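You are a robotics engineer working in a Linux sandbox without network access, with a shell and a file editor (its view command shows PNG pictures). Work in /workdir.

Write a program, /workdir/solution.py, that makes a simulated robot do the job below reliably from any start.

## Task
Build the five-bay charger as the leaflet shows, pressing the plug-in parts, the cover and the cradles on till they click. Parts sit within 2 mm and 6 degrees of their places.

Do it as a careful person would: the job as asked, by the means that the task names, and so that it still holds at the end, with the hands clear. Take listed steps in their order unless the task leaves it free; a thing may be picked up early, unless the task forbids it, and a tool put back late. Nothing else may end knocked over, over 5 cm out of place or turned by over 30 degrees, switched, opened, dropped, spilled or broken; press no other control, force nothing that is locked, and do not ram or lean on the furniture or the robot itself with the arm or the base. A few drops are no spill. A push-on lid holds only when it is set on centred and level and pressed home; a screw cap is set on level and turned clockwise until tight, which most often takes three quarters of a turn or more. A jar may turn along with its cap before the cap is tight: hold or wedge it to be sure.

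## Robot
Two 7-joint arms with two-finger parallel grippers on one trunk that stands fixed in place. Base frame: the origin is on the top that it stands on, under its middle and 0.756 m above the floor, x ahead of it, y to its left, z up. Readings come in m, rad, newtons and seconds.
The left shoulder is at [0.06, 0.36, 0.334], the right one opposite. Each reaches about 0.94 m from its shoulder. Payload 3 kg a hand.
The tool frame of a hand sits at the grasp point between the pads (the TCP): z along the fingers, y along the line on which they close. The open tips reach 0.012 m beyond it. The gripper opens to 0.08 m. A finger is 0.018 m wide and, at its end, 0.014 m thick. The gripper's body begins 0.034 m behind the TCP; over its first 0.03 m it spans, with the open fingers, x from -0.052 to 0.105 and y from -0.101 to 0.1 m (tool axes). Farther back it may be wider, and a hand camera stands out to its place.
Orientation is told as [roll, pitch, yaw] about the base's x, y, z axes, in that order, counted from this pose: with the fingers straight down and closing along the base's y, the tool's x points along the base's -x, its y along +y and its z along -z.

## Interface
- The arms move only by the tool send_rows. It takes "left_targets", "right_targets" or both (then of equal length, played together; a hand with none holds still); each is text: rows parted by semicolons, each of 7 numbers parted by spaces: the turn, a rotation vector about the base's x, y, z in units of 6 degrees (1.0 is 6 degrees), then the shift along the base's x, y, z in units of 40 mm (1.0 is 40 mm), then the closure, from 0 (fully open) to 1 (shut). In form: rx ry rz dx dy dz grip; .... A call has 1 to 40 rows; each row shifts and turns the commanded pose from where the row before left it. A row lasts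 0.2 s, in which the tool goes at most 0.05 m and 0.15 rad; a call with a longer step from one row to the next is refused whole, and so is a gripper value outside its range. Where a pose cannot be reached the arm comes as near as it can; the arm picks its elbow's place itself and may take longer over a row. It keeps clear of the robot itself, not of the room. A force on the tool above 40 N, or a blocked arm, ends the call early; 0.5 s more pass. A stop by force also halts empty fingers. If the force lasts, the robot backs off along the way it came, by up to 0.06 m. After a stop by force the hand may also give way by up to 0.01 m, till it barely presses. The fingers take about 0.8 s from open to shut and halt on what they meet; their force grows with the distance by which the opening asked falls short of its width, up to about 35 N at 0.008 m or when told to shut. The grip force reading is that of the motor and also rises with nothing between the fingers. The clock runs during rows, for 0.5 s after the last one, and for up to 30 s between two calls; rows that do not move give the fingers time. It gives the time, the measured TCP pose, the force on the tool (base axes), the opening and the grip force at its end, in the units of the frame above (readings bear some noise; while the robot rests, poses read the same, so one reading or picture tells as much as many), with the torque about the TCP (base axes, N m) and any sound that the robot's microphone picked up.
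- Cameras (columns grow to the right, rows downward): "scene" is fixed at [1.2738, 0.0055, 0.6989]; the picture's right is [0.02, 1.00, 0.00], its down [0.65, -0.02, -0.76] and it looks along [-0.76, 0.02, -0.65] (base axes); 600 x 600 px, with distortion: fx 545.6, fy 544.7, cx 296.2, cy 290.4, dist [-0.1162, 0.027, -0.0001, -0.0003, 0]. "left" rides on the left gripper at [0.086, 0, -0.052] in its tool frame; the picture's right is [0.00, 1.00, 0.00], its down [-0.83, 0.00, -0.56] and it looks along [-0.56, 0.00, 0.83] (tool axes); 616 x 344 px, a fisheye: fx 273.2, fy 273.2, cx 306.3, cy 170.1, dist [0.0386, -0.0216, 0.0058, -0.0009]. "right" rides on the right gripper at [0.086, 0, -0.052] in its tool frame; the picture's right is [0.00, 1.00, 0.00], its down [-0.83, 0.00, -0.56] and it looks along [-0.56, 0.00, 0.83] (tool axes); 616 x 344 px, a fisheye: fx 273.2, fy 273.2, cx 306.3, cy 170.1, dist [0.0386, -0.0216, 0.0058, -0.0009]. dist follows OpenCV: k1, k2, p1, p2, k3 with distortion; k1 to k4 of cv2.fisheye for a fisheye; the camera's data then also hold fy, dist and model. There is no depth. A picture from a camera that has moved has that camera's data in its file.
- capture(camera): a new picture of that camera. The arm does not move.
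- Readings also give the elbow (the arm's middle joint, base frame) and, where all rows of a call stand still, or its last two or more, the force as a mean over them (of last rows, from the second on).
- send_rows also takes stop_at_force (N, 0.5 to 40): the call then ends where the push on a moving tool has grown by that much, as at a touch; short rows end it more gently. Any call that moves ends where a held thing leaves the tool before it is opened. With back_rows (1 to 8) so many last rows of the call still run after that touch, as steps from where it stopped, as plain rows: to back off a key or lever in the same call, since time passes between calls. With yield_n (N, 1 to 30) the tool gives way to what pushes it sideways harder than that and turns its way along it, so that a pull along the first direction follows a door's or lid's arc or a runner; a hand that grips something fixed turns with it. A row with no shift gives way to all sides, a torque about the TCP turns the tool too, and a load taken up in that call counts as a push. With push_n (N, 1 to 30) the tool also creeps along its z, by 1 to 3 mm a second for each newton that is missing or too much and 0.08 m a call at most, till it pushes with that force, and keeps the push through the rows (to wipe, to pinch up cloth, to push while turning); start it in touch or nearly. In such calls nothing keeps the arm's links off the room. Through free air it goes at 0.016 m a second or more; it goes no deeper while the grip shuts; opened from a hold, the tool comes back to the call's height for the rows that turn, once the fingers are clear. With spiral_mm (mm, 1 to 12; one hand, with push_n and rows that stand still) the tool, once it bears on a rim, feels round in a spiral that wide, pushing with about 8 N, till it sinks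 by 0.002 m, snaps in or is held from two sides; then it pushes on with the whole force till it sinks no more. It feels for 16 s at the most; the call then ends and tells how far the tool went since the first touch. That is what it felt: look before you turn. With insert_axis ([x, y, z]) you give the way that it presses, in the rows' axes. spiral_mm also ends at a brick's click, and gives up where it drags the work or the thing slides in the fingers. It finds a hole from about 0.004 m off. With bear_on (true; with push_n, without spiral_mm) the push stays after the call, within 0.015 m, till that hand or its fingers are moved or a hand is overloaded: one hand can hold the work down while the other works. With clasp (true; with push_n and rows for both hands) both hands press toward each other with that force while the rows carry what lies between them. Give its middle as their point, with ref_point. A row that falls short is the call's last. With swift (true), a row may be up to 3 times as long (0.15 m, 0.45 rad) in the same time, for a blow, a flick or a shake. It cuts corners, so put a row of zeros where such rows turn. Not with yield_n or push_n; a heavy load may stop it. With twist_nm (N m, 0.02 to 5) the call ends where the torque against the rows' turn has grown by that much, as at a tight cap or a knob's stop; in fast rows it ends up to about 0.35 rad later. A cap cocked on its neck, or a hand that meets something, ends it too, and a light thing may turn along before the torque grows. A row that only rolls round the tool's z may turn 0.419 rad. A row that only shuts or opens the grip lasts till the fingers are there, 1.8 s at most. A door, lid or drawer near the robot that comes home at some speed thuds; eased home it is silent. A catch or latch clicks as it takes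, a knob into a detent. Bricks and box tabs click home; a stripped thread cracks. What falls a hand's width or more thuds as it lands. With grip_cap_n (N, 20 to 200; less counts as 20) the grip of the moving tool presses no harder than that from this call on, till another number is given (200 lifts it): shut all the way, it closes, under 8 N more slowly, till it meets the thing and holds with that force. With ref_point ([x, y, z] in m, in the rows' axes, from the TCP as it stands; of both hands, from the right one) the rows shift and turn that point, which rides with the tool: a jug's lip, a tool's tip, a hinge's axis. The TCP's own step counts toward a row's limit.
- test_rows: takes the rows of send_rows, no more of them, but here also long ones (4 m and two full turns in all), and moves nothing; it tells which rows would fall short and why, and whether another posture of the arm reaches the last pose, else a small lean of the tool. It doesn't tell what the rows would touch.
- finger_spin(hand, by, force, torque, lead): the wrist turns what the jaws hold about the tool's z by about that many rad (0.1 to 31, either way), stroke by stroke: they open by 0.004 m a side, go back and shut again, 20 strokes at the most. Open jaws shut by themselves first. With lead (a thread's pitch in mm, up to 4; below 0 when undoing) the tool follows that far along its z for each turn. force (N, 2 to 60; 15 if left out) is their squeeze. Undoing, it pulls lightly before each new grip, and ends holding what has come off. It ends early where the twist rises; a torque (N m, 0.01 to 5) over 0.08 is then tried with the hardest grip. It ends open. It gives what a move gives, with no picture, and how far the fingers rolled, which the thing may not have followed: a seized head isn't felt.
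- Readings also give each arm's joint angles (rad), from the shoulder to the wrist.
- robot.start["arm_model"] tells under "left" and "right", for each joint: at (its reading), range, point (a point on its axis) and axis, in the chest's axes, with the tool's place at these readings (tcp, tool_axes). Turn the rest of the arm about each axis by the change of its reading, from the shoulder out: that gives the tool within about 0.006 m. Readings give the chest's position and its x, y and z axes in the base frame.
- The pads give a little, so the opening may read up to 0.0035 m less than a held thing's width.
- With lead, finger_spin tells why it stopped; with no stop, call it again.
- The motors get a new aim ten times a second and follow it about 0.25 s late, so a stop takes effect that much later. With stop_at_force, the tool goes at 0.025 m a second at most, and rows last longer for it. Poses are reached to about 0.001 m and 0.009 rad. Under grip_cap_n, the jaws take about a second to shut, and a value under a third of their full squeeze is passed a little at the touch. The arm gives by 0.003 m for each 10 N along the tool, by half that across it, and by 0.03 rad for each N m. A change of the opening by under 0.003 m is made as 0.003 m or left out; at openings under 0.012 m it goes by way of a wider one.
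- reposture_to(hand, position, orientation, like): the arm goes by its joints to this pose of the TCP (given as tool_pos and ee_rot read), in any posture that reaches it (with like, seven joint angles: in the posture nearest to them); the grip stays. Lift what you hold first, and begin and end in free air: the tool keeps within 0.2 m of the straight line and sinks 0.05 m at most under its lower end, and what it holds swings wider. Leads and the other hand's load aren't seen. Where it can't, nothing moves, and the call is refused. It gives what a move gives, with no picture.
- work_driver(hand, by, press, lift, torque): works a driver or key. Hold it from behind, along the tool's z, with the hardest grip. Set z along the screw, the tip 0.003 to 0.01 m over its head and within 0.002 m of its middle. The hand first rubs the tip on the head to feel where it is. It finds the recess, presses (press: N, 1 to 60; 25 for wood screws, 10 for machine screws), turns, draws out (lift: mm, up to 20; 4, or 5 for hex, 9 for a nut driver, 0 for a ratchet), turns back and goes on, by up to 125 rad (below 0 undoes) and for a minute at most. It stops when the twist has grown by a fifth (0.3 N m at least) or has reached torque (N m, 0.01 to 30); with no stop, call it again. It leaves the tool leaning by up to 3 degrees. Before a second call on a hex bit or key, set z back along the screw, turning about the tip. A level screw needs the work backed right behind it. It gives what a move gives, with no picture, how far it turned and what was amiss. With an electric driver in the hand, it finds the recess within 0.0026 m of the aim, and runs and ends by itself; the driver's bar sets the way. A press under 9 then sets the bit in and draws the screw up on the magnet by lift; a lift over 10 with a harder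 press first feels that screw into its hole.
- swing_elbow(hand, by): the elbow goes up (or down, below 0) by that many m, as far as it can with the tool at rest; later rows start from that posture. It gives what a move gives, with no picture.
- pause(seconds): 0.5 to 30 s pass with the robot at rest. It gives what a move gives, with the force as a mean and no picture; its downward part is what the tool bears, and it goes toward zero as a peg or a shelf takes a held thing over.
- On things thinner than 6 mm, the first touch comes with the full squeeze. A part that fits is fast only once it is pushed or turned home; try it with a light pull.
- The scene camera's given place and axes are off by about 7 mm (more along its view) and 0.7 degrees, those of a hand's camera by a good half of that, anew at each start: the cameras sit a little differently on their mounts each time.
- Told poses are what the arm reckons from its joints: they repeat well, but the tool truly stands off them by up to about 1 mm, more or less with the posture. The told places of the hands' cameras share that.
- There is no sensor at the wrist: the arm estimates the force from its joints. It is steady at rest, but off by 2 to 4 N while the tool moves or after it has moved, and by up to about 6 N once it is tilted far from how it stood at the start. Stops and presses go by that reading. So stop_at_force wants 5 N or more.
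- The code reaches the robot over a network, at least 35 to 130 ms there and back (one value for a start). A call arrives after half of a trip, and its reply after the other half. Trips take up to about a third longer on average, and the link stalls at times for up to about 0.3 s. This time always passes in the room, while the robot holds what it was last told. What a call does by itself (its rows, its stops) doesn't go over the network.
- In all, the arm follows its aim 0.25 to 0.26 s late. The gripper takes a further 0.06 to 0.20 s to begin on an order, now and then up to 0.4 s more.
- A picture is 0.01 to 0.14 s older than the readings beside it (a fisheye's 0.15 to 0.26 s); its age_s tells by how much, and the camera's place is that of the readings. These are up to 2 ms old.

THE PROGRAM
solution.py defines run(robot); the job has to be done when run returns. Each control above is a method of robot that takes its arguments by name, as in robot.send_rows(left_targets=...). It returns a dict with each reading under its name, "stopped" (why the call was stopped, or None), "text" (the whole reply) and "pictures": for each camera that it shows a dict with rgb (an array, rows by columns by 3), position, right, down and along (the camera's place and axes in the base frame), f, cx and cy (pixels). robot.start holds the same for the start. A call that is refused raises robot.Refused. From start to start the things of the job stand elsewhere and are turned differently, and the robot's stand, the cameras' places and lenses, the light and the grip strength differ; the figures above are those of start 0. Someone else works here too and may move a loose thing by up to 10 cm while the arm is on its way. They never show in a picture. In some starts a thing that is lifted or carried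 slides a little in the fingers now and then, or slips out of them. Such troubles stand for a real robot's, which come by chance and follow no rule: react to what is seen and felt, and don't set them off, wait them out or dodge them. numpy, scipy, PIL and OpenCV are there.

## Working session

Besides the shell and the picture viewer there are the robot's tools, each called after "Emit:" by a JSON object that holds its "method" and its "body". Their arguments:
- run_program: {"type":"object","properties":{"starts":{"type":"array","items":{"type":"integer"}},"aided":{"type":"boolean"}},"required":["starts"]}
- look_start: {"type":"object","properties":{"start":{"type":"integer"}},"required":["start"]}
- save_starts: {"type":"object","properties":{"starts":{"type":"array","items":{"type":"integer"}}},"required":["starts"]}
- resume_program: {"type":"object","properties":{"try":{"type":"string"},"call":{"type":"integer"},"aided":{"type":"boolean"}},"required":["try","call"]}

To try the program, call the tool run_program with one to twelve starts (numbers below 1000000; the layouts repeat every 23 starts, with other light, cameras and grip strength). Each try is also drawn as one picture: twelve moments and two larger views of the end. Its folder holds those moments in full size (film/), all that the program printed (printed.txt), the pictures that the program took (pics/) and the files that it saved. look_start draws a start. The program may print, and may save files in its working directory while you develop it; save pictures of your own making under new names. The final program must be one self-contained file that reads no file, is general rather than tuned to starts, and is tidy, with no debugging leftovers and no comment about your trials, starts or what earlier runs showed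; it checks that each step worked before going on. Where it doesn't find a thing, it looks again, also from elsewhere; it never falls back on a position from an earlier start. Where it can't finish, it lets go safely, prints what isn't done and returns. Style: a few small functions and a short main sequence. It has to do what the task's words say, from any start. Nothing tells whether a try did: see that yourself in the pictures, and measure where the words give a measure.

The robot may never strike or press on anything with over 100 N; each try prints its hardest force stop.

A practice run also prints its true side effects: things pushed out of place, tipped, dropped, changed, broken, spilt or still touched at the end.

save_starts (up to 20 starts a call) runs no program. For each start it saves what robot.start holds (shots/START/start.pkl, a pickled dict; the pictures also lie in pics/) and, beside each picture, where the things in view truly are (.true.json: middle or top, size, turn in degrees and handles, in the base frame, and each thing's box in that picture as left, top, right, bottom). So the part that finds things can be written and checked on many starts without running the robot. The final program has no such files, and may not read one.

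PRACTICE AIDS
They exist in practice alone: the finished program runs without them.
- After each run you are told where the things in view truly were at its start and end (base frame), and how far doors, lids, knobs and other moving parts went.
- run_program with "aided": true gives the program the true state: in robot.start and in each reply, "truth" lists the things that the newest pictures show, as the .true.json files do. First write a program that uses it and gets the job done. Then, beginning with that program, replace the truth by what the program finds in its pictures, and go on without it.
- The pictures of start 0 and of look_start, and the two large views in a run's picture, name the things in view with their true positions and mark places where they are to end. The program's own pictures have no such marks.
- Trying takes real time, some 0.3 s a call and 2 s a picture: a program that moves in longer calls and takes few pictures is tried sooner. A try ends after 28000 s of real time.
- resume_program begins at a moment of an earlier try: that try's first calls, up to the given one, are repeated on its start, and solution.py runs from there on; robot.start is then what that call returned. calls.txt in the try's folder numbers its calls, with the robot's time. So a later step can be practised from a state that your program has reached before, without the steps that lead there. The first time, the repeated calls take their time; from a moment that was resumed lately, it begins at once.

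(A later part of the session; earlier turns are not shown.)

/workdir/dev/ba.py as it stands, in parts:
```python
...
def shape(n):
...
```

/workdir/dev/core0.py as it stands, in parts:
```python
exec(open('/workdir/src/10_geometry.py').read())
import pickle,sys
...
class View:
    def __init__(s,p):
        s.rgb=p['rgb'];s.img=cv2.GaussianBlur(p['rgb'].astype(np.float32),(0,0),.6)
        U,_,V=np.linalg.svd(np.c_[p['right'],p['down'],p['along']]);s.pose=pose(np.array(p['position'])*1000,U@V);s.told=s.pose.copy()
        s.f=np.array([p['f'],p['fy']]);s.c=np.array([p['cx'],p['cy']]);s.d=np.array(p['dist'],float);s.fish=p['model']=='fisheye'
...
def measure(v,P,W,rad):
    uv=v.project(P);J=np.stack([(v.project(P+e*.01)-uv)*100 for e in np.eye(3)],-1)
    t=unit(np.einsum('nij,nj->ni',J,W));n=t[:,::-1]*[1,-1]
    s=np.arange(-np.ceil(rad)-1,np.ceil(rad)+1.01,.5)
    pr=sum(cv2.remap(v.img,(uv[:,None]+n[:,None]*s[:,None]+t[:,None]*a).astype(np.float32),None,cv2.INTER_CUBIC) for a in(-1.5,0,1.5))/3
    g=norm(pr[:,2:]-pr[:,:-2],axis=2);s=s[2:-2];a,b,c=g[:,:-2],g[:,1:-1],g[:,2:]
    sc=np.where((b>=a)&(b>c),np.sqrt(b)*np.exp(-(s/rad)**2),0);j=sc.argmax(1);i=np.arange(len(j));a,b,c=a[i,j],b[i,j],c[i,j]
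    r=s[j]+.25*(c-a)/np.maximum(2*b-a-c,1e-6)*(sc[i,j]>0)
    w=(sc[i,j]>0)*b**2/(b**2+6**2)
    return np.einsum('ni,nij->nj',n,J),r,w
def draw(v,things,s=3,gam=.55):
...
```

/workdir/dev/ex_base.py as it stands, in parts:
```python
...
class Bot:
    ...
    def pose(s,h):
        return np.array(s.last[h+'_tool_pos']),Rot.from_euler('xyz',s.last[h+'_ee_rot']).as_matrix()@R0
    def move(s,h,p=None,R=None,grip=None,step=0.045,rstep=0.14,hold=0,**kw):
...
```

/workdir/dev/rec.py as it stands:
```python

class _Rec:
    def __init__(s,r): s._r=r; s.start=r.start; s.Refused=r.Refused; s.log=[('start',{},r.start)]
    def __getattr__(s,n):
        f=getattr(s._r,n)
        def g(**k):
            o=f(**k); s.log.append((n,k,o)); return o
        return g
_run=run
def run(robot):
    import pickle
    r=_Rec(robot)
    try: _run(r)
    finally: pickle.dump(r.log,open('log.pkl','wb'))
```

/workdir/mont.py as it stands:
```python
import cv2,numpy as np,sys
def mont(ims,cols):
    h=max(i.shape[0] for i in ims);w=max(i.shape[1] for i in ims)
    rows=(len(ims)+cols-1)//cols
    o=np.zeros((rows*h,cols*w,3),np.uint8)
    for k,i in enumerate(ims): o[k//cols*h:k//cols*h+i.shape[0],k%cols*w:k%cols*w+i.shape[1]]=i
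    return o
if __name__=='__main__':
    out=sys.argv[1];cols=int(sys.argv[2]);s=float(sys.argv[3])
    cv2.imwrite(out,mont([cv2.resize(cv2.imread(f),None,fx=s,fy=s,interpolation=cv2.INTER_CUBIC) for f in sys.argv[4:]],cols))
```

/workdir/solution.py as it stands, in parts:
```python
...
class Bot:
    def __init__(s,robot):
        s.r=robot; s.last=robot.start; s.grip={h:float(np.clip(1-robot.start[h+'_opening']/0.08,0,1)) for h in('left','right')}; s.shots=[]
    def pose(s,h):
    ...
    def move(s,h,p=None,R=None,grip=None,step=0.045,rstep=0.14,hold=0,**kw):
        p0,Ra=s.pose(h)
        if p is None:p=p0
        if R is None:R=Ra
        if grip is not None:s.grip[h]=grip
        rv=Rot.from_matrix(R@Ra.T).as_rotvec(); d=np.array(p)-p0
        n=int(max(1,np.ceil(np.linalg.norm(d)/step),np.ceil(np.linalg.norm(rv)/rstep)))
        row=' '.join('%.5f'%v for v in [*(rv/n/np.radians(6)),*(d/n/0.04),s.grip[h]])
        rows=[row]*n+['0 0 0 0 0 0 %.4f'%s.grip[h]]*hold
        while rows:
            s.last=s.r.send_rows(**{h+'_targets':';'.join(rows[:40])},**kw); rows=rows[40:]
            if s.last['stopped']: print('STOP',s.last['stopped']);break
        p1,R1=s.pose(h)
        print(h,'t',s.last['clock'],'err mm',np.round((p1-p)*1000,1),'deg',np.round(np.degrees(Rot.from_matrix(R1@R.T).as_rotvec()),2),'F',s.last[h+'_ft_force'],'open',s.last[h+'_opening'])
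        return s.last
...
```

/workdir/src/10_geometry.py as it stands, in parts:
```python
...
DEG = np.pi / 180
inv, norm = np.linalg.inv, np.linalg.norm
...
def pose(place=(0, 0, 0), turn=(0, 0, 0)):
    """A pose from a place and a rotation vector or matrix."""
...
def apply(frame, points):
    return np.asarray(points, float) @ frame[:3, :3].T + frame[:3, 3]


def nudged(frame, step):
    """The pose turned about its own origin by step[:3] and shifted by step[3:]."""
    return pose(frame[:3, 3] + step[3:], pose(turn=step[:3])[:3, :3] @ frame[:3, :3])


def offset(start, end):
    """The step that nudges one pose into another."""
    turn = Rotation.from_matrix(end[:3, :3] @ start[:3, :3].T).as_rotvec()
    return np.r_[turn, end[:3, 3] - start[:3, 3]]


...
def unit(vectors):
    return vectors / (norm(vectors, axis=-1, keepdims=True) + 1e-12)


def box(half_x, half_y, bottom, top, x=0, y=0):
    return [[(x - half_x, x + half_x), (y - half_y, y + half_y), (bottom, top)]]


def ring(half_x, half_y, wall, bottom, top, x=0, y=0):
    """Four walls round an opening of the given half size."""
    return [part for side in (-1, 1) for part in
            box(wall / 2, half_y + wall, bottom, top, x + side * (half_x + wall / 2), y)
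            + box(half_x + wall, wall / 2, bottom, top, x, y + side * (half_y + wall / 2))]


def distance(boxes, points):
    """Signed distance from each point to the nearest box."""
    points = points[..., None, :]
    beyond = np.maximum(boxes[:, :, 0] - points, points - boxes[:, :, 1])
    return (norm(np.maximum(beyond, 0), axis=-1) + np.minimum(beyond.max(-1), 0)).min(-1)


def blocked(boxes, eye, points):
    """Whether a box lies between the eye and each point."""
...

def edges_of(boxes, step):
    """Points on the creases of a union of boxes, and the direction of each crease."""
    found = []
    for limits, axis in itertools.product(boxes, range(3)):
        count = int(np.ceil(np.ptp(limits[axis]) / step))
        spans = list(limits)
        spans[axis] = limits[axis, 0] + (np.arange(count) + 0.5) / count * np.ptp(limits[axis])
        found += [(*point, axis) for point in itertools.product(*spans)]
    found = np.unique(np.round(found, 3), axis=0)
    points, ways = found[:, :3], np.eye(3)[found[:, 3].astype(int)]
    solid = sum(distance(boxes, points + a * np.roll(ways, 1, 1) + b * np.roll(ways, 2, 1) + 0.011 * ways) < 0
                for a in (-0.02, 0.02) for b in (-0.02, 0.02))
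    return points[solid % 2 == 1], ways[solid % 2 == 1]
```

View /workdir/v/a.png

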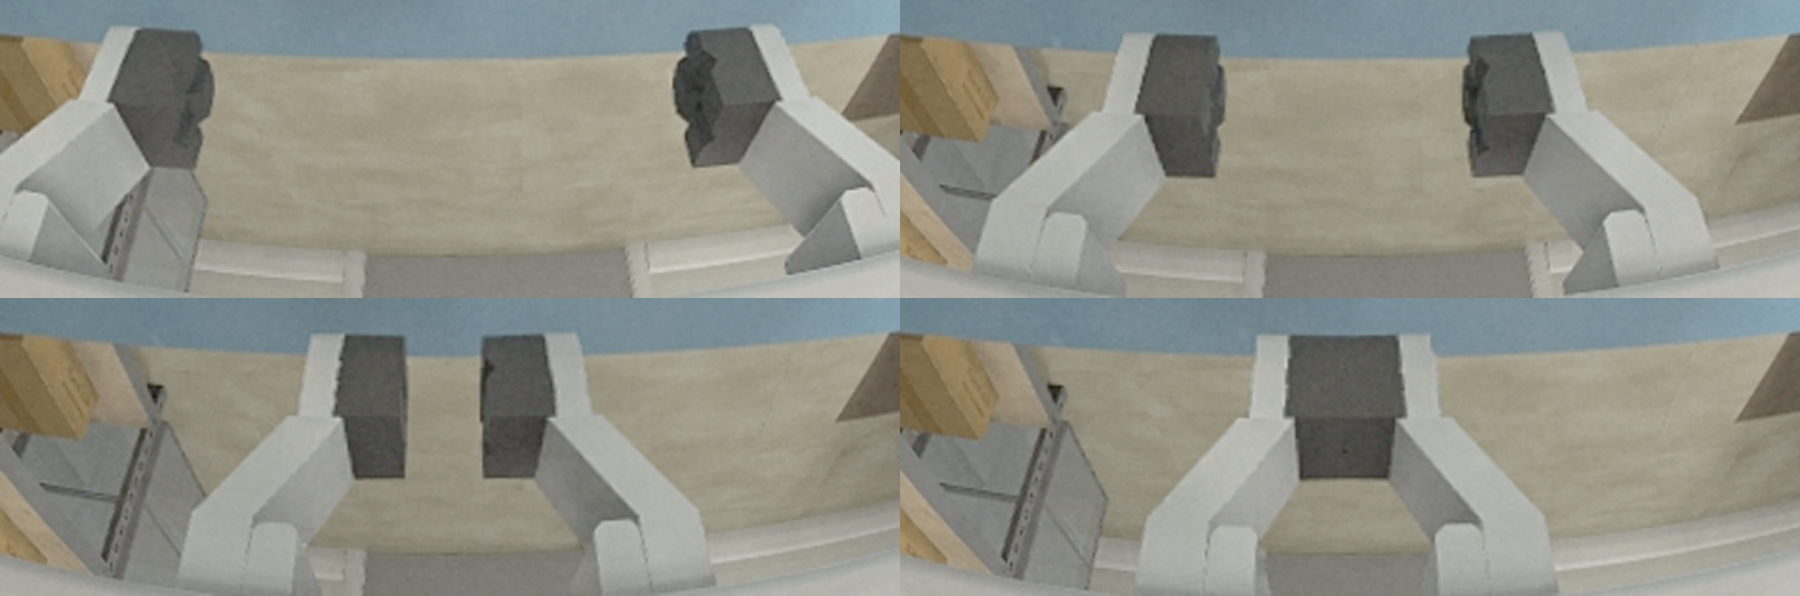

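View /workdir/v/b.png

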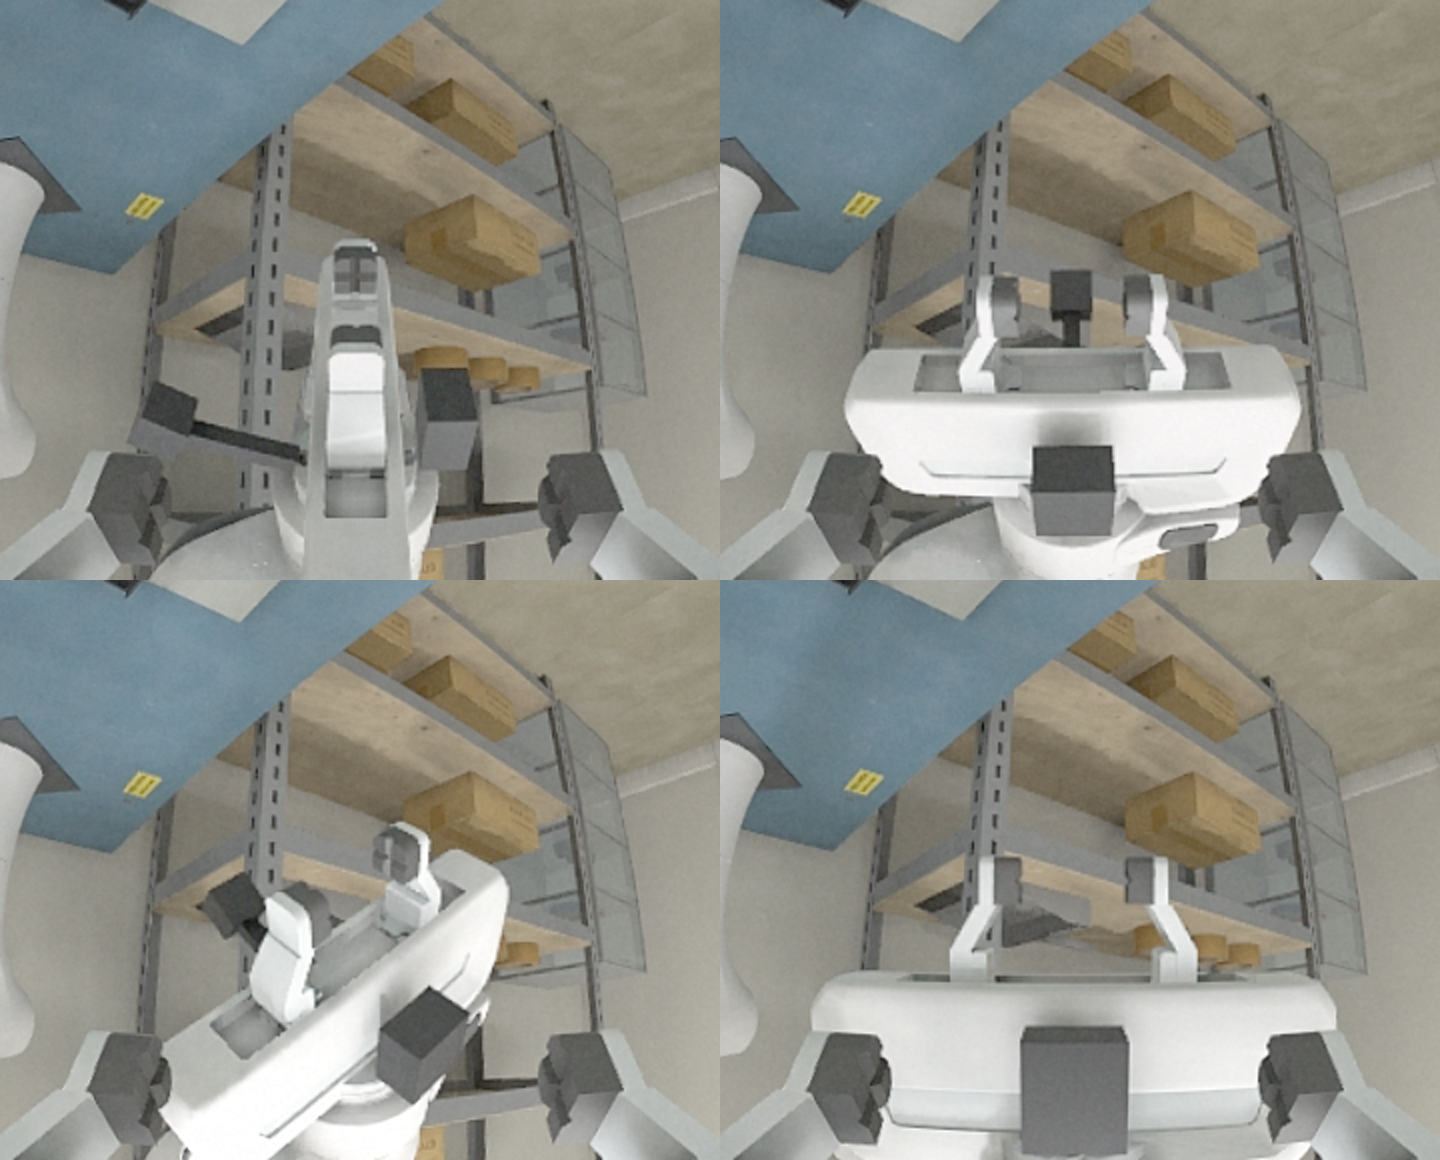

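```bash
cd /workdir; python3 - <<'E'
s=open('src/10_geometry.py').read()
s=s[:s.index('def edges_of')]+'''def edges_of(boxes, step):
    """Points on the outer edges of a union of boxes, each with the spans of its two faces."""
    found = []
    for limits, axis in itertools.product(boxes, range(3)):
        count = int(np.ceil(np.ptp(limits[axis]) / step))
        spans = list(limits)
        spans[axis] = limits[axis, 0] + (np.arange(count) + 0.5) / count * np.ptp(limits[axis])
        found += [(*point, axis) for point in itertools.product(*spans)]
    found = np.unique(np.round(found, 3), axis=0)
    points, ways = found[:, :3], np.eye(3)[found[:, 3].astype(int)]
    quarters = np.array([np.stack([a * np.roll(ways, 1, 1), b * np.roll(ways, 2, 1)], 1)
                         for a in (-1, 1) for b in (-1, 1)])
    probes = points + 0.02 * quarters.sum(2) + 0.011 * ways
    solid = distance(boxes, probes) < 0
    outer = np.flatnonzero(solid.sum(0) == 1)
    quarter = solid.argmax(0)[outer]
    faces, inside = quarters[quarter, outer], probes[quarter, outer]
    goes_on = [distance(boxes, inside[:, None] + faces * reach) < 0 for reach in np.arange(0.25, 10, 0.5)]
    return points[outer], faces * np.cumprod(goes_on, 0).sum(0)[..., None] / 2


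def skin_of(boxes, step):
    """Points spread over the faces of boxes."""
    points = []
    for limits in boxes:
        axes = [np.linspace(*span, int(np.ceil(np.ptp(span) / step)) + 1) for span in limits]
        grid = np.stack(np.meshgrid(*axes), -1).reshape(-1, 3)
        points.append(grid[distance(limits[None], grid) > -1e-6])
    return np.concatenate(points)

'''
open('src/10_geometry.py','w').write(s)
E
cat > src/20_models.py <<'E'

# ---------------------------------------------------------------- the kit

class Shape:
    """Pieces, whose edges show in a picture, and plain boxes, which only take up room."""

    def __init__(self, name, pieces, plain=(), step=1.0, corners=None):
        self.name = name
        self.boxes = np.array(sum(pieces, []) + list(plain), float)
        self.points, self.faces = map(np.concatenate, zip(*(edges_of(np.array(p, float), step) for p in pieces)))
        if corners:
            inset = corners - abs(self.points[:, :2])
            sharp = ~((inset > -0.2) & (inset < 5)).all(1)
            self.points, self.faces = self.points[sharp], self.faces[sharp]
        self.low, self.high = self.boxes[:, :, 0].min(0), self.boxes[:, :, 1].max(0)
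        self.middle, self.radius = (self.low + self.high) / 2, norm(self.high - self.low) / 2


class Thing:
    def __init__(self, shape, frame):
        self.shape, self.pose = shape, frame

    @property
    def middle(self):
        return apply(self.pose, self.shape.middle)


SIDES = (-1, 1)
BAYS = (-92, -46, 0, 46, 92)
NESTS = list(itertools.product((180, 238, 300), (-15, 45)))

# The kit's frame: origin on the mat under the middle of the base, x towards the inlet's notch.
FIXTURE = Shape("base", [
    box(1.25, 29, 0, 20, -123.75) + box(125, 29, 0, 2.5) + box(5.5, 8, 0, 5, 119.5)
    + [b for s in SIDES for b in box(125, 1.25, 0, 20, 0, s * 27.75) + box(1.25, 10.5, 0, 20, 123.75, s * 18.5)],
    [b for s in SIDES for t in SIDES
     for b in box(10.8, 3.7, 0, 7.7, s * 122.85, t * 33.9) + box(3.7, 10.8, 0, 7.7, s * 129.95, t * 26.8)],
    [b for x, y in NESTS for b in ring(6, 4, 4, 0, 8, x, y)]],
    [b for s in SIDES for b in ring(35.4, 8.4, 1.5, 0, 5.5, s * 50) + box(3.5, 3.5, 0, 13, s * 103, 14)
     + box(3.5, 3.5, 0, 13, s * 103, -14) + box(1.8, 1.8, 0, 19, s * 103, -14)], 3, (125, 29))
MAT = Shape("mat", [box(349.3, 149, -9, 0, 0, 75)], step=10)
INLET = Shape("power inlet", [box(4.08, 11, 0, 14.5, -2.92) + box(1.25, 11, 0, 14.5, 5.75) + box(7, 7.7, 0, 14.5)])
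BAR = Shape("ballast bar", [box(35, 8, 0, 10)], step=2)
BOARD = Shape("circuit board", [box(109, 20, 0, 1.6), box(7.3, 5.3, 1.6, 8.6, -23, -11)
                                + [b for x in BAYS for b in box(7.3, 5.3, 1.6, 8.6, x, 6)]], step=2.5)
MODULE = Shape("controller module", [box(10.8, 6.8, 0, 8), box(5, 3, -5.2, 0)], box(4, 2, -6, 0))
BLOCK = Shape("contact block", [box(6.85, 5.8, 0.1, 9.9), box(5, 2.9, -5.1, 0.1),
                                box(0.7, 0.7, 9.9, 18.3, -3.25) + box(0.7, 0.7, 9.9, 18.3, 3.25)], box(4, 2, -6, 0))
COVER = Shape("cover", [ring(122.5, 26.5, 2.5, 0, 15) + [b for x in BAYS for b in ring(14, 18, 10, 12.5, 15, x)]
                        + [b for s in SIDES for b in box(5, 28, 12.5, 15, s * 119)]],
              [b for s in SIDES for b in box(120, 0.7, -5, 0, 0, s * 25.5)], 3, (125, 29))
CRADLE = Shape("cradle", [ring(16.5, 21.5, 2.5, 0, 12.5) + box(19, 24, 0, 2) + box(16, 1.25, 0, 23, 0, 22.75)],
               box(13.7, 17.7, -6, 0), 2, (19, 24))
FINGER = Shape("finger", [box(8.75, 4.75, -6, 11, 0, 4.75), box(8.75, 2.5, -6, 11, 0, 12)],
               box(9.5, 6, -15, -6.5, 0, 15) + box(10.5, 7, -36, -15, 0, 20))
PALM = Shape("palm", [box(18, 101, -64, -34)], step=50)

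E
cat > src/30_vision.py <<'E'

# ---------------------------------------------------------------- fitting shapes to pictures

def told_pose(picture):
    left, _, right = np.linalg.svd(np.c_[picture["right"], picture["down"], picture["along"]])
    return pose(np.array(picture["position"]) * 1000, left @ right)


def gripper(tool, opening):
    return [Thing(FINGER, tool @ pose(turn=Z * turn) @ pose(Y * opening / 2)) for turn in (0, np.pi)] \
        + [Thing(PALM, tool)]


class View:
    """A picture, the pose of its camera, and the parts of the hand that stand in front of it."""

    def __init__(self, picture, frame, own=()):
        self.picture, self.pose, self.own = picture, frame, list(own)
        self.image = cv2.GaussianBlur(picture["rgb"].astype(np.float32), (0, 0), 0.6)
        self.focus = np.array([picture["f"], picture["fy"]])
        self.centre = np.array([picture["cx"], picture["cy"]])
        self.fisheye = picture["model"] == "fisheye"
        self.bend = np.array(picture["dist"])[[3, 2, 1, 0] if self.fisheye else [4, 1, 0]]

    @property
    def eye(self):
        return self.pose[:3, 3]

    def project(self, points):
        local = (points - self.eye) @ self.pose[:3, :3]
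        aside = np.hypot(local[..., 0], local[..., 1]) + 1e-9
        angle = np.arctan2(aside, local[..., 2])
        angle = np.minimum(angle, 1.7) if self.fisheye else np.tan(np.minimum(angle, 0.9))
        radius = angle * np.polyval(np.r_[self.bend, 1], angle ** 2)
        return local[..., :2] * (radius / aside)[..., None] * self.focus + self.centre

    def slope(self, points):
        """The pixels of points, and how they move per mm."""
        pixels = self.project(points)
        return pixels, np.stack([self.project(points + axis * 0.01) - pixels for axis in (X, Y, Z)], -1) * 100

    def sees(self, points, things):
        """Whether each point lies in the picture, hidden by none of the things."""
        pixels = self.project(points)
        seen = (pixels > 6).all(1) & (pixels < np.array(self.image.shape[1::-1]) - 7).all(1)
        if self.fisheye:
            seen &= norm(pixels - self.centre, axis=1) < 280
        for thing in [Thing(t.shape, self.pose @ t.pose) for t in self.own] + list(things):
            near = np.flatnonzero(seen)
            near = near[norm(np.cross(unit(points[near] - self.eye), thing.middle - self.eye), axis=1)
                        < thing.shape.radius]
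            if len(near):
                back = inv(thing.pose)
                seen[near] = ~blocked(thing.shape.boxes, apply(back, self.eye), apply(back, points[near]))
        return seen

    def edges(self, thing, others=()):
        """The thing's edge points that show here, bar those that a thin face crowds against another edge."""
        points, faces = apply(thing.pose, thing.shape.points), thing.shape.faces @ thing.pose[:3, :3].T
        slope = self.slope(points)[1]
        along = np.einsum("nij,nj->ni", slope, unit(np.cross(faces[:, 0], faces[:, 1])))
        width = abs(np.einsum("ni,nij,nfj->nf", unit(along)[:, ::-1] * (1, -1), slope, faces))
        facing = (np.einsum("nfj,nj->nf", faces, points - self.eye) > 0).sum(1)
        clear = (facing == 1) | ((facing == 2) & (width.min(1) > 3.5))
        chosen = np.flatnonzero(clear & (norm(along, axis=1) > 0.2 * norm(slope, axis=(1, 2))))
        return chosen[self.sees(points[chosen], [thing] + [t for t in others if t is not thing])]

    def match(self, thing, chosen, reach):
        """For edge points: how their pixel moves with the pose, how far off the picture's edge is, its strength."""
        points, faces = apply(thing.pose, thing.shape.points[chosen]), thing.shape.faces[chosen]
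        pixels, slope = self.slope(points)
        along = unit(np.einsum("nij,nj->ni", slope, np.cross(faces[:, 0], faces[:, 1]) @ thing.pose[:3, :3].T))
        across = along[:, ::-1] * (1, -1)
        steps = np.arange(-np.ceil(reach) - 1.5, np.ceil(reach) + 1.6, 0.5)
        line = pixels[:, None] + across[:, None] * steps[:, None]
        profile = sum(sample(self.image, line + along[:, None] * shift) for shift in (-1.5, 0, 1.5)) / 3
        rise = norm(profile[:, 2:] - profile[:, :-2], axis=2)
        before, here, after = rise[:, :-2], rise[:, 1:-1], rise[:, 2:]
        merit = np.where((here >= before) & (here > after), np.sqrt(here) * np.exp(-(steps[2:-2] / reach) ** 2), 0)
        best = np.arange(len(points)), merit.argmax(1)
        before, here, after, found = before[best], here[best], after[best], merit[best] > 0
        miss = steps[2:-2][best[1]] + found * 0.25 * (after - before) / np.maximum(2 * here - before - after, 1e-6)
        pull = np.einsum("ni,nij->nj", across, slope)
        return points, pull, miss, found * here ** 2 / (here ** 2 + 36)


def sample(image, pixels):
    return cv2.remap(image, pixels.astype(np.float32), None, cv2.INTER_CUBIC, borderMode=cv2.BORDER_REPLICATE)


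def spread(turn, shift, axes=np.eye(3)):
    """The weight of a guessed pose that may be off by so many degrees and mm about and along the axes."""
    both = np.kron(np.eye(2), axes[:3, :3])
    return both @ np.diag(1 / np.r_[np.ones(3) * turn * DEG, np.ones(3) * shift] ** 2) @ both.T


def fit(sightings, frame, prior, others=(), reaches=(6, 4, 3, 2, 2, 1.5, 1.5)):
    """Move a frame, and the things that ride on it, till their edges lie on those in the views.

    sightings are pairs of a view and a thing. Returns the frame and the weight of the evidence.
    """
    now, weight = frame, np.zeros((6, 6))
    for turn, reach in enumerate(reaches):
        moved = [Thing(thing.shape, now @ inv(frame) @ thing.pose) for _, thing in sightings]
        if turn % 3 == 0:
            still = [t for t in others if not any(t is thing for _, thing in sightings)]
            shown = [view.edges(thing, still + [t for (v, _), t in zip(sightings, moved) if v is view])
                     for (view, _), thing in zip(sightings, moved)]
        weight, drive = np.zeros((6, 6)), prior @ offset(now, frame)
        for (view, _), thing, chosen in zip(sightings, moved, shown):
            if len(chosen):
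                points, pull, miss, strength = view.match(thing, chosen, reach)
                rows = np.c_[np.cross(points - now[:3, 3], pull), pull]
                trust = strength / (1 + (3 * miss / reach) ** 2) * (1.5 / reach) ** 2
                weight += rows.T @ (rows * trust[:, None])
                drive += rows.T @ (trust * miss)
        now = nudged(now, np.linalg.solve(weight + prior, drive))
    return now, weight


def agreement(thing, views, others=()):
    """The share of the thing's edges that the views show where they should be, and how many were checked."""
    marks = []
    for view in views:
        chosen = view.edges(thing, others)
        if len(chosen):
            _, _, miss, strength = view.match(thing, chosen, 2)
            marks += list(np.sqrt(strength) * np.exp(-(miss / 0.9) ** 2))
    return sum(marks) / (len(marks) + 5), len(marks)

E
cat > dev/dv.py <<'E'
import glob,pickle,sys,time
sys.path.insert(0,'/workdir')
for f in sorted(glob.glob('/workdir/src/*.py')): exec(compile(open(f).read(),f,'exec'))
from mont import mont
np.set_printoptions(suppress=True,linewidth=170,precision=2)
def draw(v,things,s=3,gam=.55,others=(),crop=None):
    im=cv2.resize((255*(v.picture['rgb']/255)**gam).astype(np.uint8)[...,::-1],None,fx=s,fy=s,interpolation=cv2.INTER_CUBIC)
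    for th in things:
        k=v.edges(th,list(things)+list(others))
        for u in (v.project(apply(th.pose,th.shape.points[k]))+.5)*s-.5: cv2.circle(im,tuple(np.round(u*4).astype(int)),3,(0,0,255),-1,cv2.LINE_AA,2)
    if crop is not None:
        c=(v.project(crop[0])*s).astype(int);r=crop[1]
        im=cv2.copyMakeBorder(im,r,r,r,r,0);c=np.clip(c,0,np.array(im.shape[1::-1])-2*r);im=im[c[1]:c[1]+2*r,c[0]:c[0]+2*r]
    return im
def o6(a,b):
    e=offset(a,b);e[:3]/=DEG;return e
def tool_of(r,h): return pose(np.array(r[h+'_tool_pos'])*1000,Rotation.from_euler('xyz',r[h+'_ee_rot']).as_matrix()@np.diag([-1.,1,-1]))
def kit_truth(T):
    b=[t for t in T if 'board' in t['name']][0];return pose(np.array(b['centre'])*1000,Z*b['yaw']*DEG)@pose((0,-93,-12.3))
E
cat > dev/a1.py <<'E'
exec(open('/workdir/dev/dv.py').read())
from scipy.optimize import least_squares
def fk(m,q):
    T=pose((0,0,333.9));ax=[];pt=[]
    for a,p,d in zip(m['axis'],m['point'],np.array(q)-m['at']):
        a=unit(np.array(a));p=np.array(p)*1000;ax.append(T[:3,:3]@a);pt.append(apply(T,p));T=T@pose(p,a*d)@pose(-p)
    return T@pose(np.array(m['tcp'])*1000,np.array(m['tool_axes']).T),np.array(ax),np.array(pt)
out={}
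for run,h in (('006_start34','left'),('006_start3','right')):
    L=pickle.load(open(f'/workdir/runs/{run}/log.pkl','rb'));K=kit_truth(L[0][2]['truth']);m=L[0][2]['arm_model'][h];D=[]
    for i,(n,k,o) in enumerate(L[:44]):
        if 'clock' in o:r=o
        if n=='capture' and k['camera']==h:
            p=o['pictures'][h];T=tool_of(r,h);C=told_pose(p);v=View(p,C,gripper(inv(C)@T,80))
            Kk=K if not D else C@inv(D[-1][1])@D[-1][2] if L[i-1][0]=='pause' else K
            F,W=fit([(v,Thing(FIXTURE,Kk)),(v,Thing(BOARD,Kk@pose((0,93,8))))],Kk,spread(1,5),reaches=(14,12,10,8,6,5,4,3,2,2,1.5,1.5,1.5))
            D.append((T,C,F,np.array(r[h+'_joint angles'])))
            print(i,L[i-1][0][:5],'told',o6(pose((86,0,-52),np.array([[0,1,0],[-.8275,0,-.5615],[-.5615,0,.8275]]).T),inv(T)@C),'kit',o6(K,F),np.round(agreement(Thing(FIXTURE,F),[v])[0],2),'fk',o6(fk(m,D[-1][3])[0],T)[3:])
    for mode in (0,1):
        def res(x):
            e=[]
            for T,C,F,q in D:
                dq=fk(m,q+x[12:]/1000*mode)[0]@inv(fk(m,q)[0])
                a=dq@C@pose(x[3:6],x[:3]/1000);b=nudged(K,np.r_[x[6:9]/1000,x[9:12]])@inv(F)@C
                e.append(offset(a@pose((0,30,100)),b@pose((0,30,100)))*[200,200,200,1,1,1])
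            return np.r_[np.ravel(e),x[12:]*.03]
        x=least_squares(res,np.zeros(19),loss='soft_l1',f_scale=.3).x;print(x,'\n rms',res(x)[:-7].reshape(-1,6).std(0)*[5,5,5,1,1,1]);out[run,mode]=x
pickle.dump(out,open('/workdir/dev/a1.pkl','wb'))
E
python3 dev/a1.py
```

```text
7 send_ told [-0.03 -0.08  0.08  0.73  0.71 -0.81] kit [-0.16 -0.37 -0.09  2.48 -3.2  -5.62] 0.81 fk [-0.17  0.19 -0.03]
9 send_ told [ 0.06 -0.06  0.    0.67  0.59 -0.8 ] kit [-0.06 -0.36 -0.16 -0.99 -0.42 -6.84] 0.84 fk [-0.2   0.88 -0.62]
11 send_ told [ 0.04 -0.07  0.07  0.82  0.83 -0.7 ] kit [-0.01 -0.33 -0.16 -1.18 -1.36 -6.89] 0.87 fk [-0.2   0.82  0.05]
13 send_ told [ 0.02 -0.07  0.05  0.6   0.46 -1.  ] kit [-0.02 -0.34 -0.14 -1.4  -0.51 -6.27] 0.86 fk [0.41 0.18 0.14]
15 send_ told [ 0.08  0.03  0.02  0.53  0.81 -0.97] kit [ 0.04 -0.4  -0.15 -1.4  -0.6  -7.25] 0.86 fk [0.02 0.9  0.06]
17 pause told [ 0.03 -0.05  0.06  0.7   0.87 -0.8 ] kit [ 0.03 -0.28 -0.2  -1.59 -0.41 -7.18] 0.86 fk [ 0.07 -0.38 -0.35]
19 send_ told [-0.   -0.06  0.05  0.29  0.22 -0.97] kit [-0.05 -0.34 -0.17 -1.2  -0.46 -6.75] 0.83 fk [-0.47 -0.69 -0.5 ]
21 pause told [-0.03 -0.08  0.07  0.63  0.46 -0.97] kit [-0.06 -0.3  -0.17 -1.53 -0.37 -7.02] 0.82 fk [-0.31 -0.28 -0.62]
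23 send_ told [-0.07 -0.09  0.11  0.88  0.82 -0.93] kit [-0.03 -0.15 -0.27 -1.6  -0.65 -6.87] 0.85 fk [0.34 0.52 0.5 ]
25 pause told [-0.   -0.12  0.01  0.61  0.59 -0.93] kit [-0.   -0.28 -0.2  -1.67 -0.34 -6.82] 0.86 fk [ 0.17 -0.26  0.26]
27 send_ told [-0.07 -0.12  0.12  0.72  1.09 -0.23] kit [ 0.93  1.88 -0.03 -1.2  -0.39 -5.68] 0.55 fk [ 0.47 -0.1  -0.19]
29 send_ told [-0.09 -0.1   0.09  0.73  0.77 -0.87] kit [-0.06 -0.18 -0.28 -1.81 -1.04 -6.69] 0.86 fk [0.28 0.04 0.29]
31 pause told [-0.02  0.02  0.09  0.49  0.72 -1.04] kit [ 0.   -0.3  -0.19 -1.82 -0.74 -6.45] 0.86 fk [0.25 0.11 0.25]
33 send_ told [-0.   -0.02  0.09  0.51  0.15 -1.2 ] kit [-0.38 -0.3  -0.43 -1.28  0.8  -6.12] 0.85 fk [-0.13  0.01 -0.11]
35 send_ told [ 0.03 -0.14 -0.1   0.81  0.47 -0.83] kit [-0.52 -0.06 -0.09 -0.74 -0.09 -5.83] 0.84 fk [0.21 0.21 0.04]
37 send_ told [-0.   -0.04 -0.04  0.64  0.43 -0.86] kit [-0.22  0.24 -0.05 -0.14 -0.2  -6.62] 0.84 fk [0.05 0.09 0.14]
39 send_ told [-0.09  0.01 -0.11  0.33  0.03 -0.95] kit [ 0.06  0.31  0.08  0.41 -0.96 -6.68] 0.77 fk [0.4  0.02 0.35]
41 send_ told [ 0.05 -0.12  0.07  0.77  0.8  -1.09] kit [-0.26  0.09 -0.02 -2.45  1.76 -5.61] 0.85 fk [-0.37 -0.29 -0.65]
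43 send_ told [ 0.01 -0.07  0.02  0.25  0.76 -0.77] kit [ 0.31  0.16 -0.27  0.01 -1.36 -7.1 ] 0.85 fk [0.01 1.02 0.32]
[-3.89  3.47  1.14 -1.03  2.76 -6.13 -0.59 -0.33 -1.98 -0.52 -0.66  0.25  0.    0.    0.    0.    0.    0.    0.  ] 
 rms [4.14 8.69 1.84 0.46 0.35 0.44]
[-4.01  2.73  2.36 -0.84  2.58 -5.85 -1.38 -0.45 -0.62 -0.41  0.13 -0.4  -1.43  0.43  0.3   0.56  1.83 -0.23  0.16] 
 rms [4.18 8.64 1.85 0.47 0.33 0.45]
7 send_ told [-0.02 -0.11  0.03 -0.17 -1.14 -0.05] kit [ 0.25 -0.22 -0.79  3.    0.68 -1.95] 0.81 fk [ 0.52 -0.7  -0.41]
9 send_ told [-0.04 -0.1   0.08 -0.38 -1.17  0.25] kit [ 0.14 -0.   -0.92  2.48  1.2  -1.1 ] 0.83 fk [-0.44 -0.14 -0.09]
11 send_ told [-0.04 -0.07 -0.04 -0.96 -1.28 -0.  ] kit [ 0.07  0.13 -0.86  1.63  1.49 -0.98] 0.88 fk [ 0.02 -0.73 -0.11]
13 send_ told [-0.01 -0.12 -0.02 -0.42 -1.35  0.3 ] kit [ 0.27 -0.06 -0.82  2.41  1.43 -0.58] 0.86 fk [-0.26 -0.03  0.02]
15 send_ told [ 0.02  0.01 -0.04 -0.26 -1.43  0.22] kit [ 0.3  -0.14 -0.84  1.85  1.7  -1.79] 0.87 fk [-0.41 -0.73 -0.55]
17 pause told [-0.02  0.01  0.04 -0.53 -1.26  0.13] kit [ 0.31  0.02 -0.86  2.12  1.84 -1.49] 0.87 fk [ 0.74 -1.18 -0.18]
19 send_ told [ 0.02 -0.01  0.05 -0.39 -1.36  0.26] kit [ 0.29 -0.11 -0.87  1.48  2.3  -1.81] 0.82 fk [-0.6  -0.21 -0.35]
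21 pause told [-0.07 -0.05 -0.03 -0.85 -1.78 -0.05] kit [ 0.28  0.   -0.86  1.97  2.64 -1.12] 0.81 fk [ 0.69 -1.29  0.22]
23 send_ told [-0.05 -0.09 -0.02 -0.42 -1.54 -0.1 ] kit [ 0.27  0.19 -0.85  1.72  1.33 -0.82] 0.86 fk [ 0.68 -0.66  0.47]
25 pause told [-0.07 -0.12  0.07 -0.56 -1.5  -0.  ] kit [ 0.33  0.01 -0.85  2.22  2.07 -1.27] 0.87 fk [-0.38 -0.65 -0.62]
27 send_ told [-0.16 -0.1   0.05 -0.64 -1.42  0.1 ] kit [ 0.21  0.16 -0.83  1.69  1.16 -1.05] 0.86 fk [-0.27 -0.11 -0.23]
29 send_ told [-0.15 -0.11 -0.04 -0.67 -1.5   0.4 ] kit [ 0.22  0.12 -0.84  2.68  0.63 -1.17] 0.87 fk [0.42 0.57 0.55]
31 pause told [ 0.04 -0.07  0.07 -0.35 -1.03 -0.  ] kit [ 0.22 -0.   -0.84  2.27  0.59 -1.12] 0.86 fk [ 0.23 -0.19  0.15]
33 send_ told [ 0.07 -0.03 -0.05 -0.27 -1.64  0.03] kit [-0.1  -0.4  -0.92  2.33 -0.19 -1.58] 0.83 fk [-0.09  0.26  0.48]
35 send_ told [-0.02 -0.06 -0.05 -0.28 -1.4   0.17] kit [-0.09 -0.27 -0.75  1.2  -0.75 -1.03] 0.82 fk [0.32 0.14 0.51]
37 send_ told [ 0.05 -0.03  0.   -0.54 -1.56  0.17] kit [-0.18 -0.15 -0.68 -0.45 -2.98 -1.38] 0.83 fk [0.78 0.56 1.08]
39 send_ told [ 0.04 -0.01 -0.06 -0.49 -1.55  0.23] kit [-0.16 -0.03 -0.71 -2.64 -0.64 -1.32] 0.77 fk [0.1  0.67 0.47]
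41 send_ told [ 0.06 -0.04  0.06 -0.48 -1.36  0.01] kit [-0.44  0.17 -0.75 -3.01  0.11 -0.7 ] 0.86 fk [ 0.04 -0.06  0.2 ]
43 send_ told [ 0.02 -0.08 -0.12 -0.09 -2.02  0.28] kit [-0.14  0.14 -0.6  -3.49  1.39 -1.94] 0.84 fk [ 0.38 -0.48  0.37]
[ 4.38  5.76 -6.8   1.74  1.15 -1.93 -0.45 -0.04 -5.7  -0.02  0.11  0.75  0.    0.    0.    0.    0.    0.    0.  ] 
 rms [1.67 1.72 1.42 0.31 0.34 0.38]
[ 4.14  5.45 -6.62  1.67  1.53 -2.84 -3.42  2.65 -6.28 -1.08 -1.98  0.53 -0.23  0.64 -1.91  2.56 -1.33  0.96 -0.11] 
 rms [1.59 1.76 1.13 0.33 0.32 0.27]
```

```bash
cd /workdir
cat > dev/a2.py <<'E'
exec(open('/workdir/dev/dv.py').read())
out=pickle.load(open('/workdir/dev/a1.pkl','rb'));ims=[]
src=open('/workdir/dev/a1.py').read();exec(src[src.index('def fk'):src.index('out={}')])
for run,h in (('006_start34','left'),('006_start3','right')):
    L=pickle.load(open(f'/workdir/runs/{run}/log.pkl','rb'));x=out[run,0];S=[];E=[];N=pose((86,0,-52),np.array([[0,1,0],unit(np.array([-.8275,0,-.5615])),unit(np.array([-.5615,0,.8275]))]).T)
    for i,(n,k,o) in enumerate(L[:60]):
        if 'clock' in o:r=o
        if n=='capture' and k['camera']==h:
            p=o['pictures'][h];E.append(offset(N,inv(tool_of(r,h))@told_pose(p)))
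            if i>44:S.append((p,r[h+'_opening']*1000))
    M=nudged(N,np.mean(E[:-6],0))@pose(x[3:6],x[:3]/1000);print('mount',o6(N,M))
    sg=[]
    for p,op in S[:5]:
        v=View(p,M);sg+=[(v,t) for t in gripper(np.eye(4),op)[:2]]
    for pr in (.01,3):
        F,W=fit(sg,np.eye(4),spread(pr,5),reaches=(4,3,3,2,2,2,1.5,1.5,1.5));print(o6(np.eye(4),F),np.sqrt(np.diag(inv(W+spread(pr,5)))))
        if pr<1:ims+=[draw(sg[2*j][0],gripper(F,S[j][1])[:2],5)[1150:1600,700:2400] for j in (0,3)]
    m=L[0][2]['arm_model'][h];q=None;print('elbow')
    for n,k,o in L:
        if n=='send_rows' and h+'_targets' in k:
            rows=np.array([[float(v) for v in r.split()] for r in k[h+'_targets'].split(';')])
            if q is not None and len(rows)>3:
                for r in rows:
                    for s in range(4):
                        T,ax,pt=fk(m,q);J=np.r_[ax.T,np.cross(ax,T[:3,3]-pt).T];q=q+np.linalg.pinv(J)@np.r_[r[:3]*6*DEG,r[3:6]*40]/4
                print(len(rows),np.array(o[h+'_joint angles']),np.array(o[h+'_joint angles'])-q)
            q=np.array(o[h+'_joint angles'])
cv2.imwrite('/workdir/v/a.png',mont(ims[:2],1))
E
python3 dev/a2.py
```

```text
mount [-0.21 -0.29 -0.02  1.78 -0.44 -7.5 ]
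[ 0.   -0.    0.   -0.17  0.18  0.31] [0.   0.   0.   0.05 0.02 0.04]
[ 0.05 -0.09  0.06 -0.16  0.19  0.3 ] [0.   0.   0.   0.05 0.02 0.04]
elbow
10 [-0.1   0.16  0.45  1.85 -0.07  1.15  1.24] [ 0.02  0.01 -0.03 -0.02  0.    0.02 -0.01]
12 [-0.24  0.19  0.61  2.42  1.52  0.1   1.26] [-0.04  0.01  0.05 -0.02  0.04 -0.01 -0.06]
5 [ 1.44  1.16 -1.31  1.92  1.25  1.2   2.07] [ 0.97  0.7  -1.17 -0.11  1.21  0.54 -0.67]
6 [ 1.27  1.15 -1.2   1.86  1.24  1.13  1.2 ] [-0. -0.  0. -0. -0.  0.  0.]
6 [ 1.15  1.11 -1.15  1.8   1.18  1.09  0.4 ] [ 0.    0.   -0.    0.    0.01  0.   -0.  ]
6 [ 1.22  1.02 -1.1   1.89  1.11  1.   -0.33] [-0.  0. -0. -0.  0. -0.  0.]
6 [ 1.19  0.91 -1.04  1.97  1.04  0.92 -1.13] [ 0. -0. -0.  0.  0. -0. -0.]
5 [ 0.91  1.26 -0.98  1.2   0.6   1.62 -0.73] [-0.03 -0.01  0.03 -0.03 -0.02  0.    0.01]
8 [ 1.07  0.79 -0.9   1.98  0.87  0.81 -1.84] [-0.    0.01 -0.01 -0.02  0.02  0.03 -0.02]
6 [ 1.35  0.78 -1.12  1.97  0.88  0.97 -0.93] [-0.   -0.   -0.    0.    0.01 -0.    0.  ]
4 [ 0.98  1.18 -0.88  1.35  0.96  1.07 -0.78] [-0.    0.01 -0.01 -0.02 -0.01  0.01  0.01]
8 [ 1.55  0.69 -1.54  1.76  0.7   1.41 -0.13] [-0.01  0.02  0.   -0.02  0.    0.02 -0.  ]
10 [ 1.75  0.65 -2.37  2.43  0.47  1.25 -0.89] [-0.01 -0.01  0.01 -0.02 -0.   -0.    0.  ]
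13 [ 2.35  0.2  -2.07  2.16  0.96  1.09 -1.76] [-0.03 -0.02  0.03 -0.01 -0.03 -0.01  0.01]
mount [-0.07  0.19 -0.51 -0.32  0.31 -2.12]
[-0.   -0.   -0.   -0.3   0.19  0.28] [0.   0.   0.   0.04 0.01 0.04]
[-0.02 -0.   -0.04 -0.3   0.19  0.28] [0.   0.   0.   0.04 0.02 0.04]
elbow
4 [ 0.23 -0.14  0.24  2.2   0.04  1.07  0.19] [-0.    0.    0.   -0.01  0.    0.    0.  ]
12 [ 0.44  0.39  0.37  2.04 -0.69  1.19 -0.61] [ 0. -0.  0.  0. -0. -0. -0.]
5 [ 0.01  0.29  0.44  2.38 -0.25  0.51 -1.18] [-0.01  0.01  0.01 -0.01  0.02  0.01 -0.02]
6 [ 0.23  0.47  0.23  2.17 -0.21  0.52 -0.42] [-0.    0.01  0.   -0.   -0.    0.    0.  ]
6 [ 0.39  0.54  0.08  2.02 -0.07  0.59  0.26] [-0. -0.  0. -0.  0.  0.  0.]
6 [ 0.56  0.46 -0.07  2.17  0.06  0.51  0.97] [ 0.   -0.   -0.    0.   -0.01 -0.01 -0.  ]
6 [ 0.73  0.49 -0.21  2.13  0.2   0.54  1.69] [-0.01 -0.    0.   -0.    0.    0.   -0.  ]
5 [0.14 0.53 0.2  2.12 0.87 0.67 0.87] [ 0.    0.   -0.   -0.   -0.02  0.01  0.01]
8 [ 1.37  0.72 -0.85  2.07  0.84  0.74  2.07] [ 0.48  0.21 -0.5  -0.06  0.53  0.2  -0.33]
6 [ 1.5   0.33 -0.98  2.37  0.47  0.64  1.46] [-0.01 -0.01  0.01  0.01 -0.02 -0.02  0.01]
4 [ 1.01  0.61 -0.68  2.27  0.81  0.52  0.98] [ 0.01 -0.   -0.   -0.   -0.01  0.    0.  ]
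10 [ 1.48 -0.25 -0.93  2.16 -0.23  1.14  0.66] [ 0.03  0.01 -0.02 -0.02  0.01  0.01 -0.01]
4 [ 1.38  0.04 -1.19  2.05  0.04  1.07  0.18] [-0.07  0.03  0.06 -0.01  0.03  0.01 -0.02]
```

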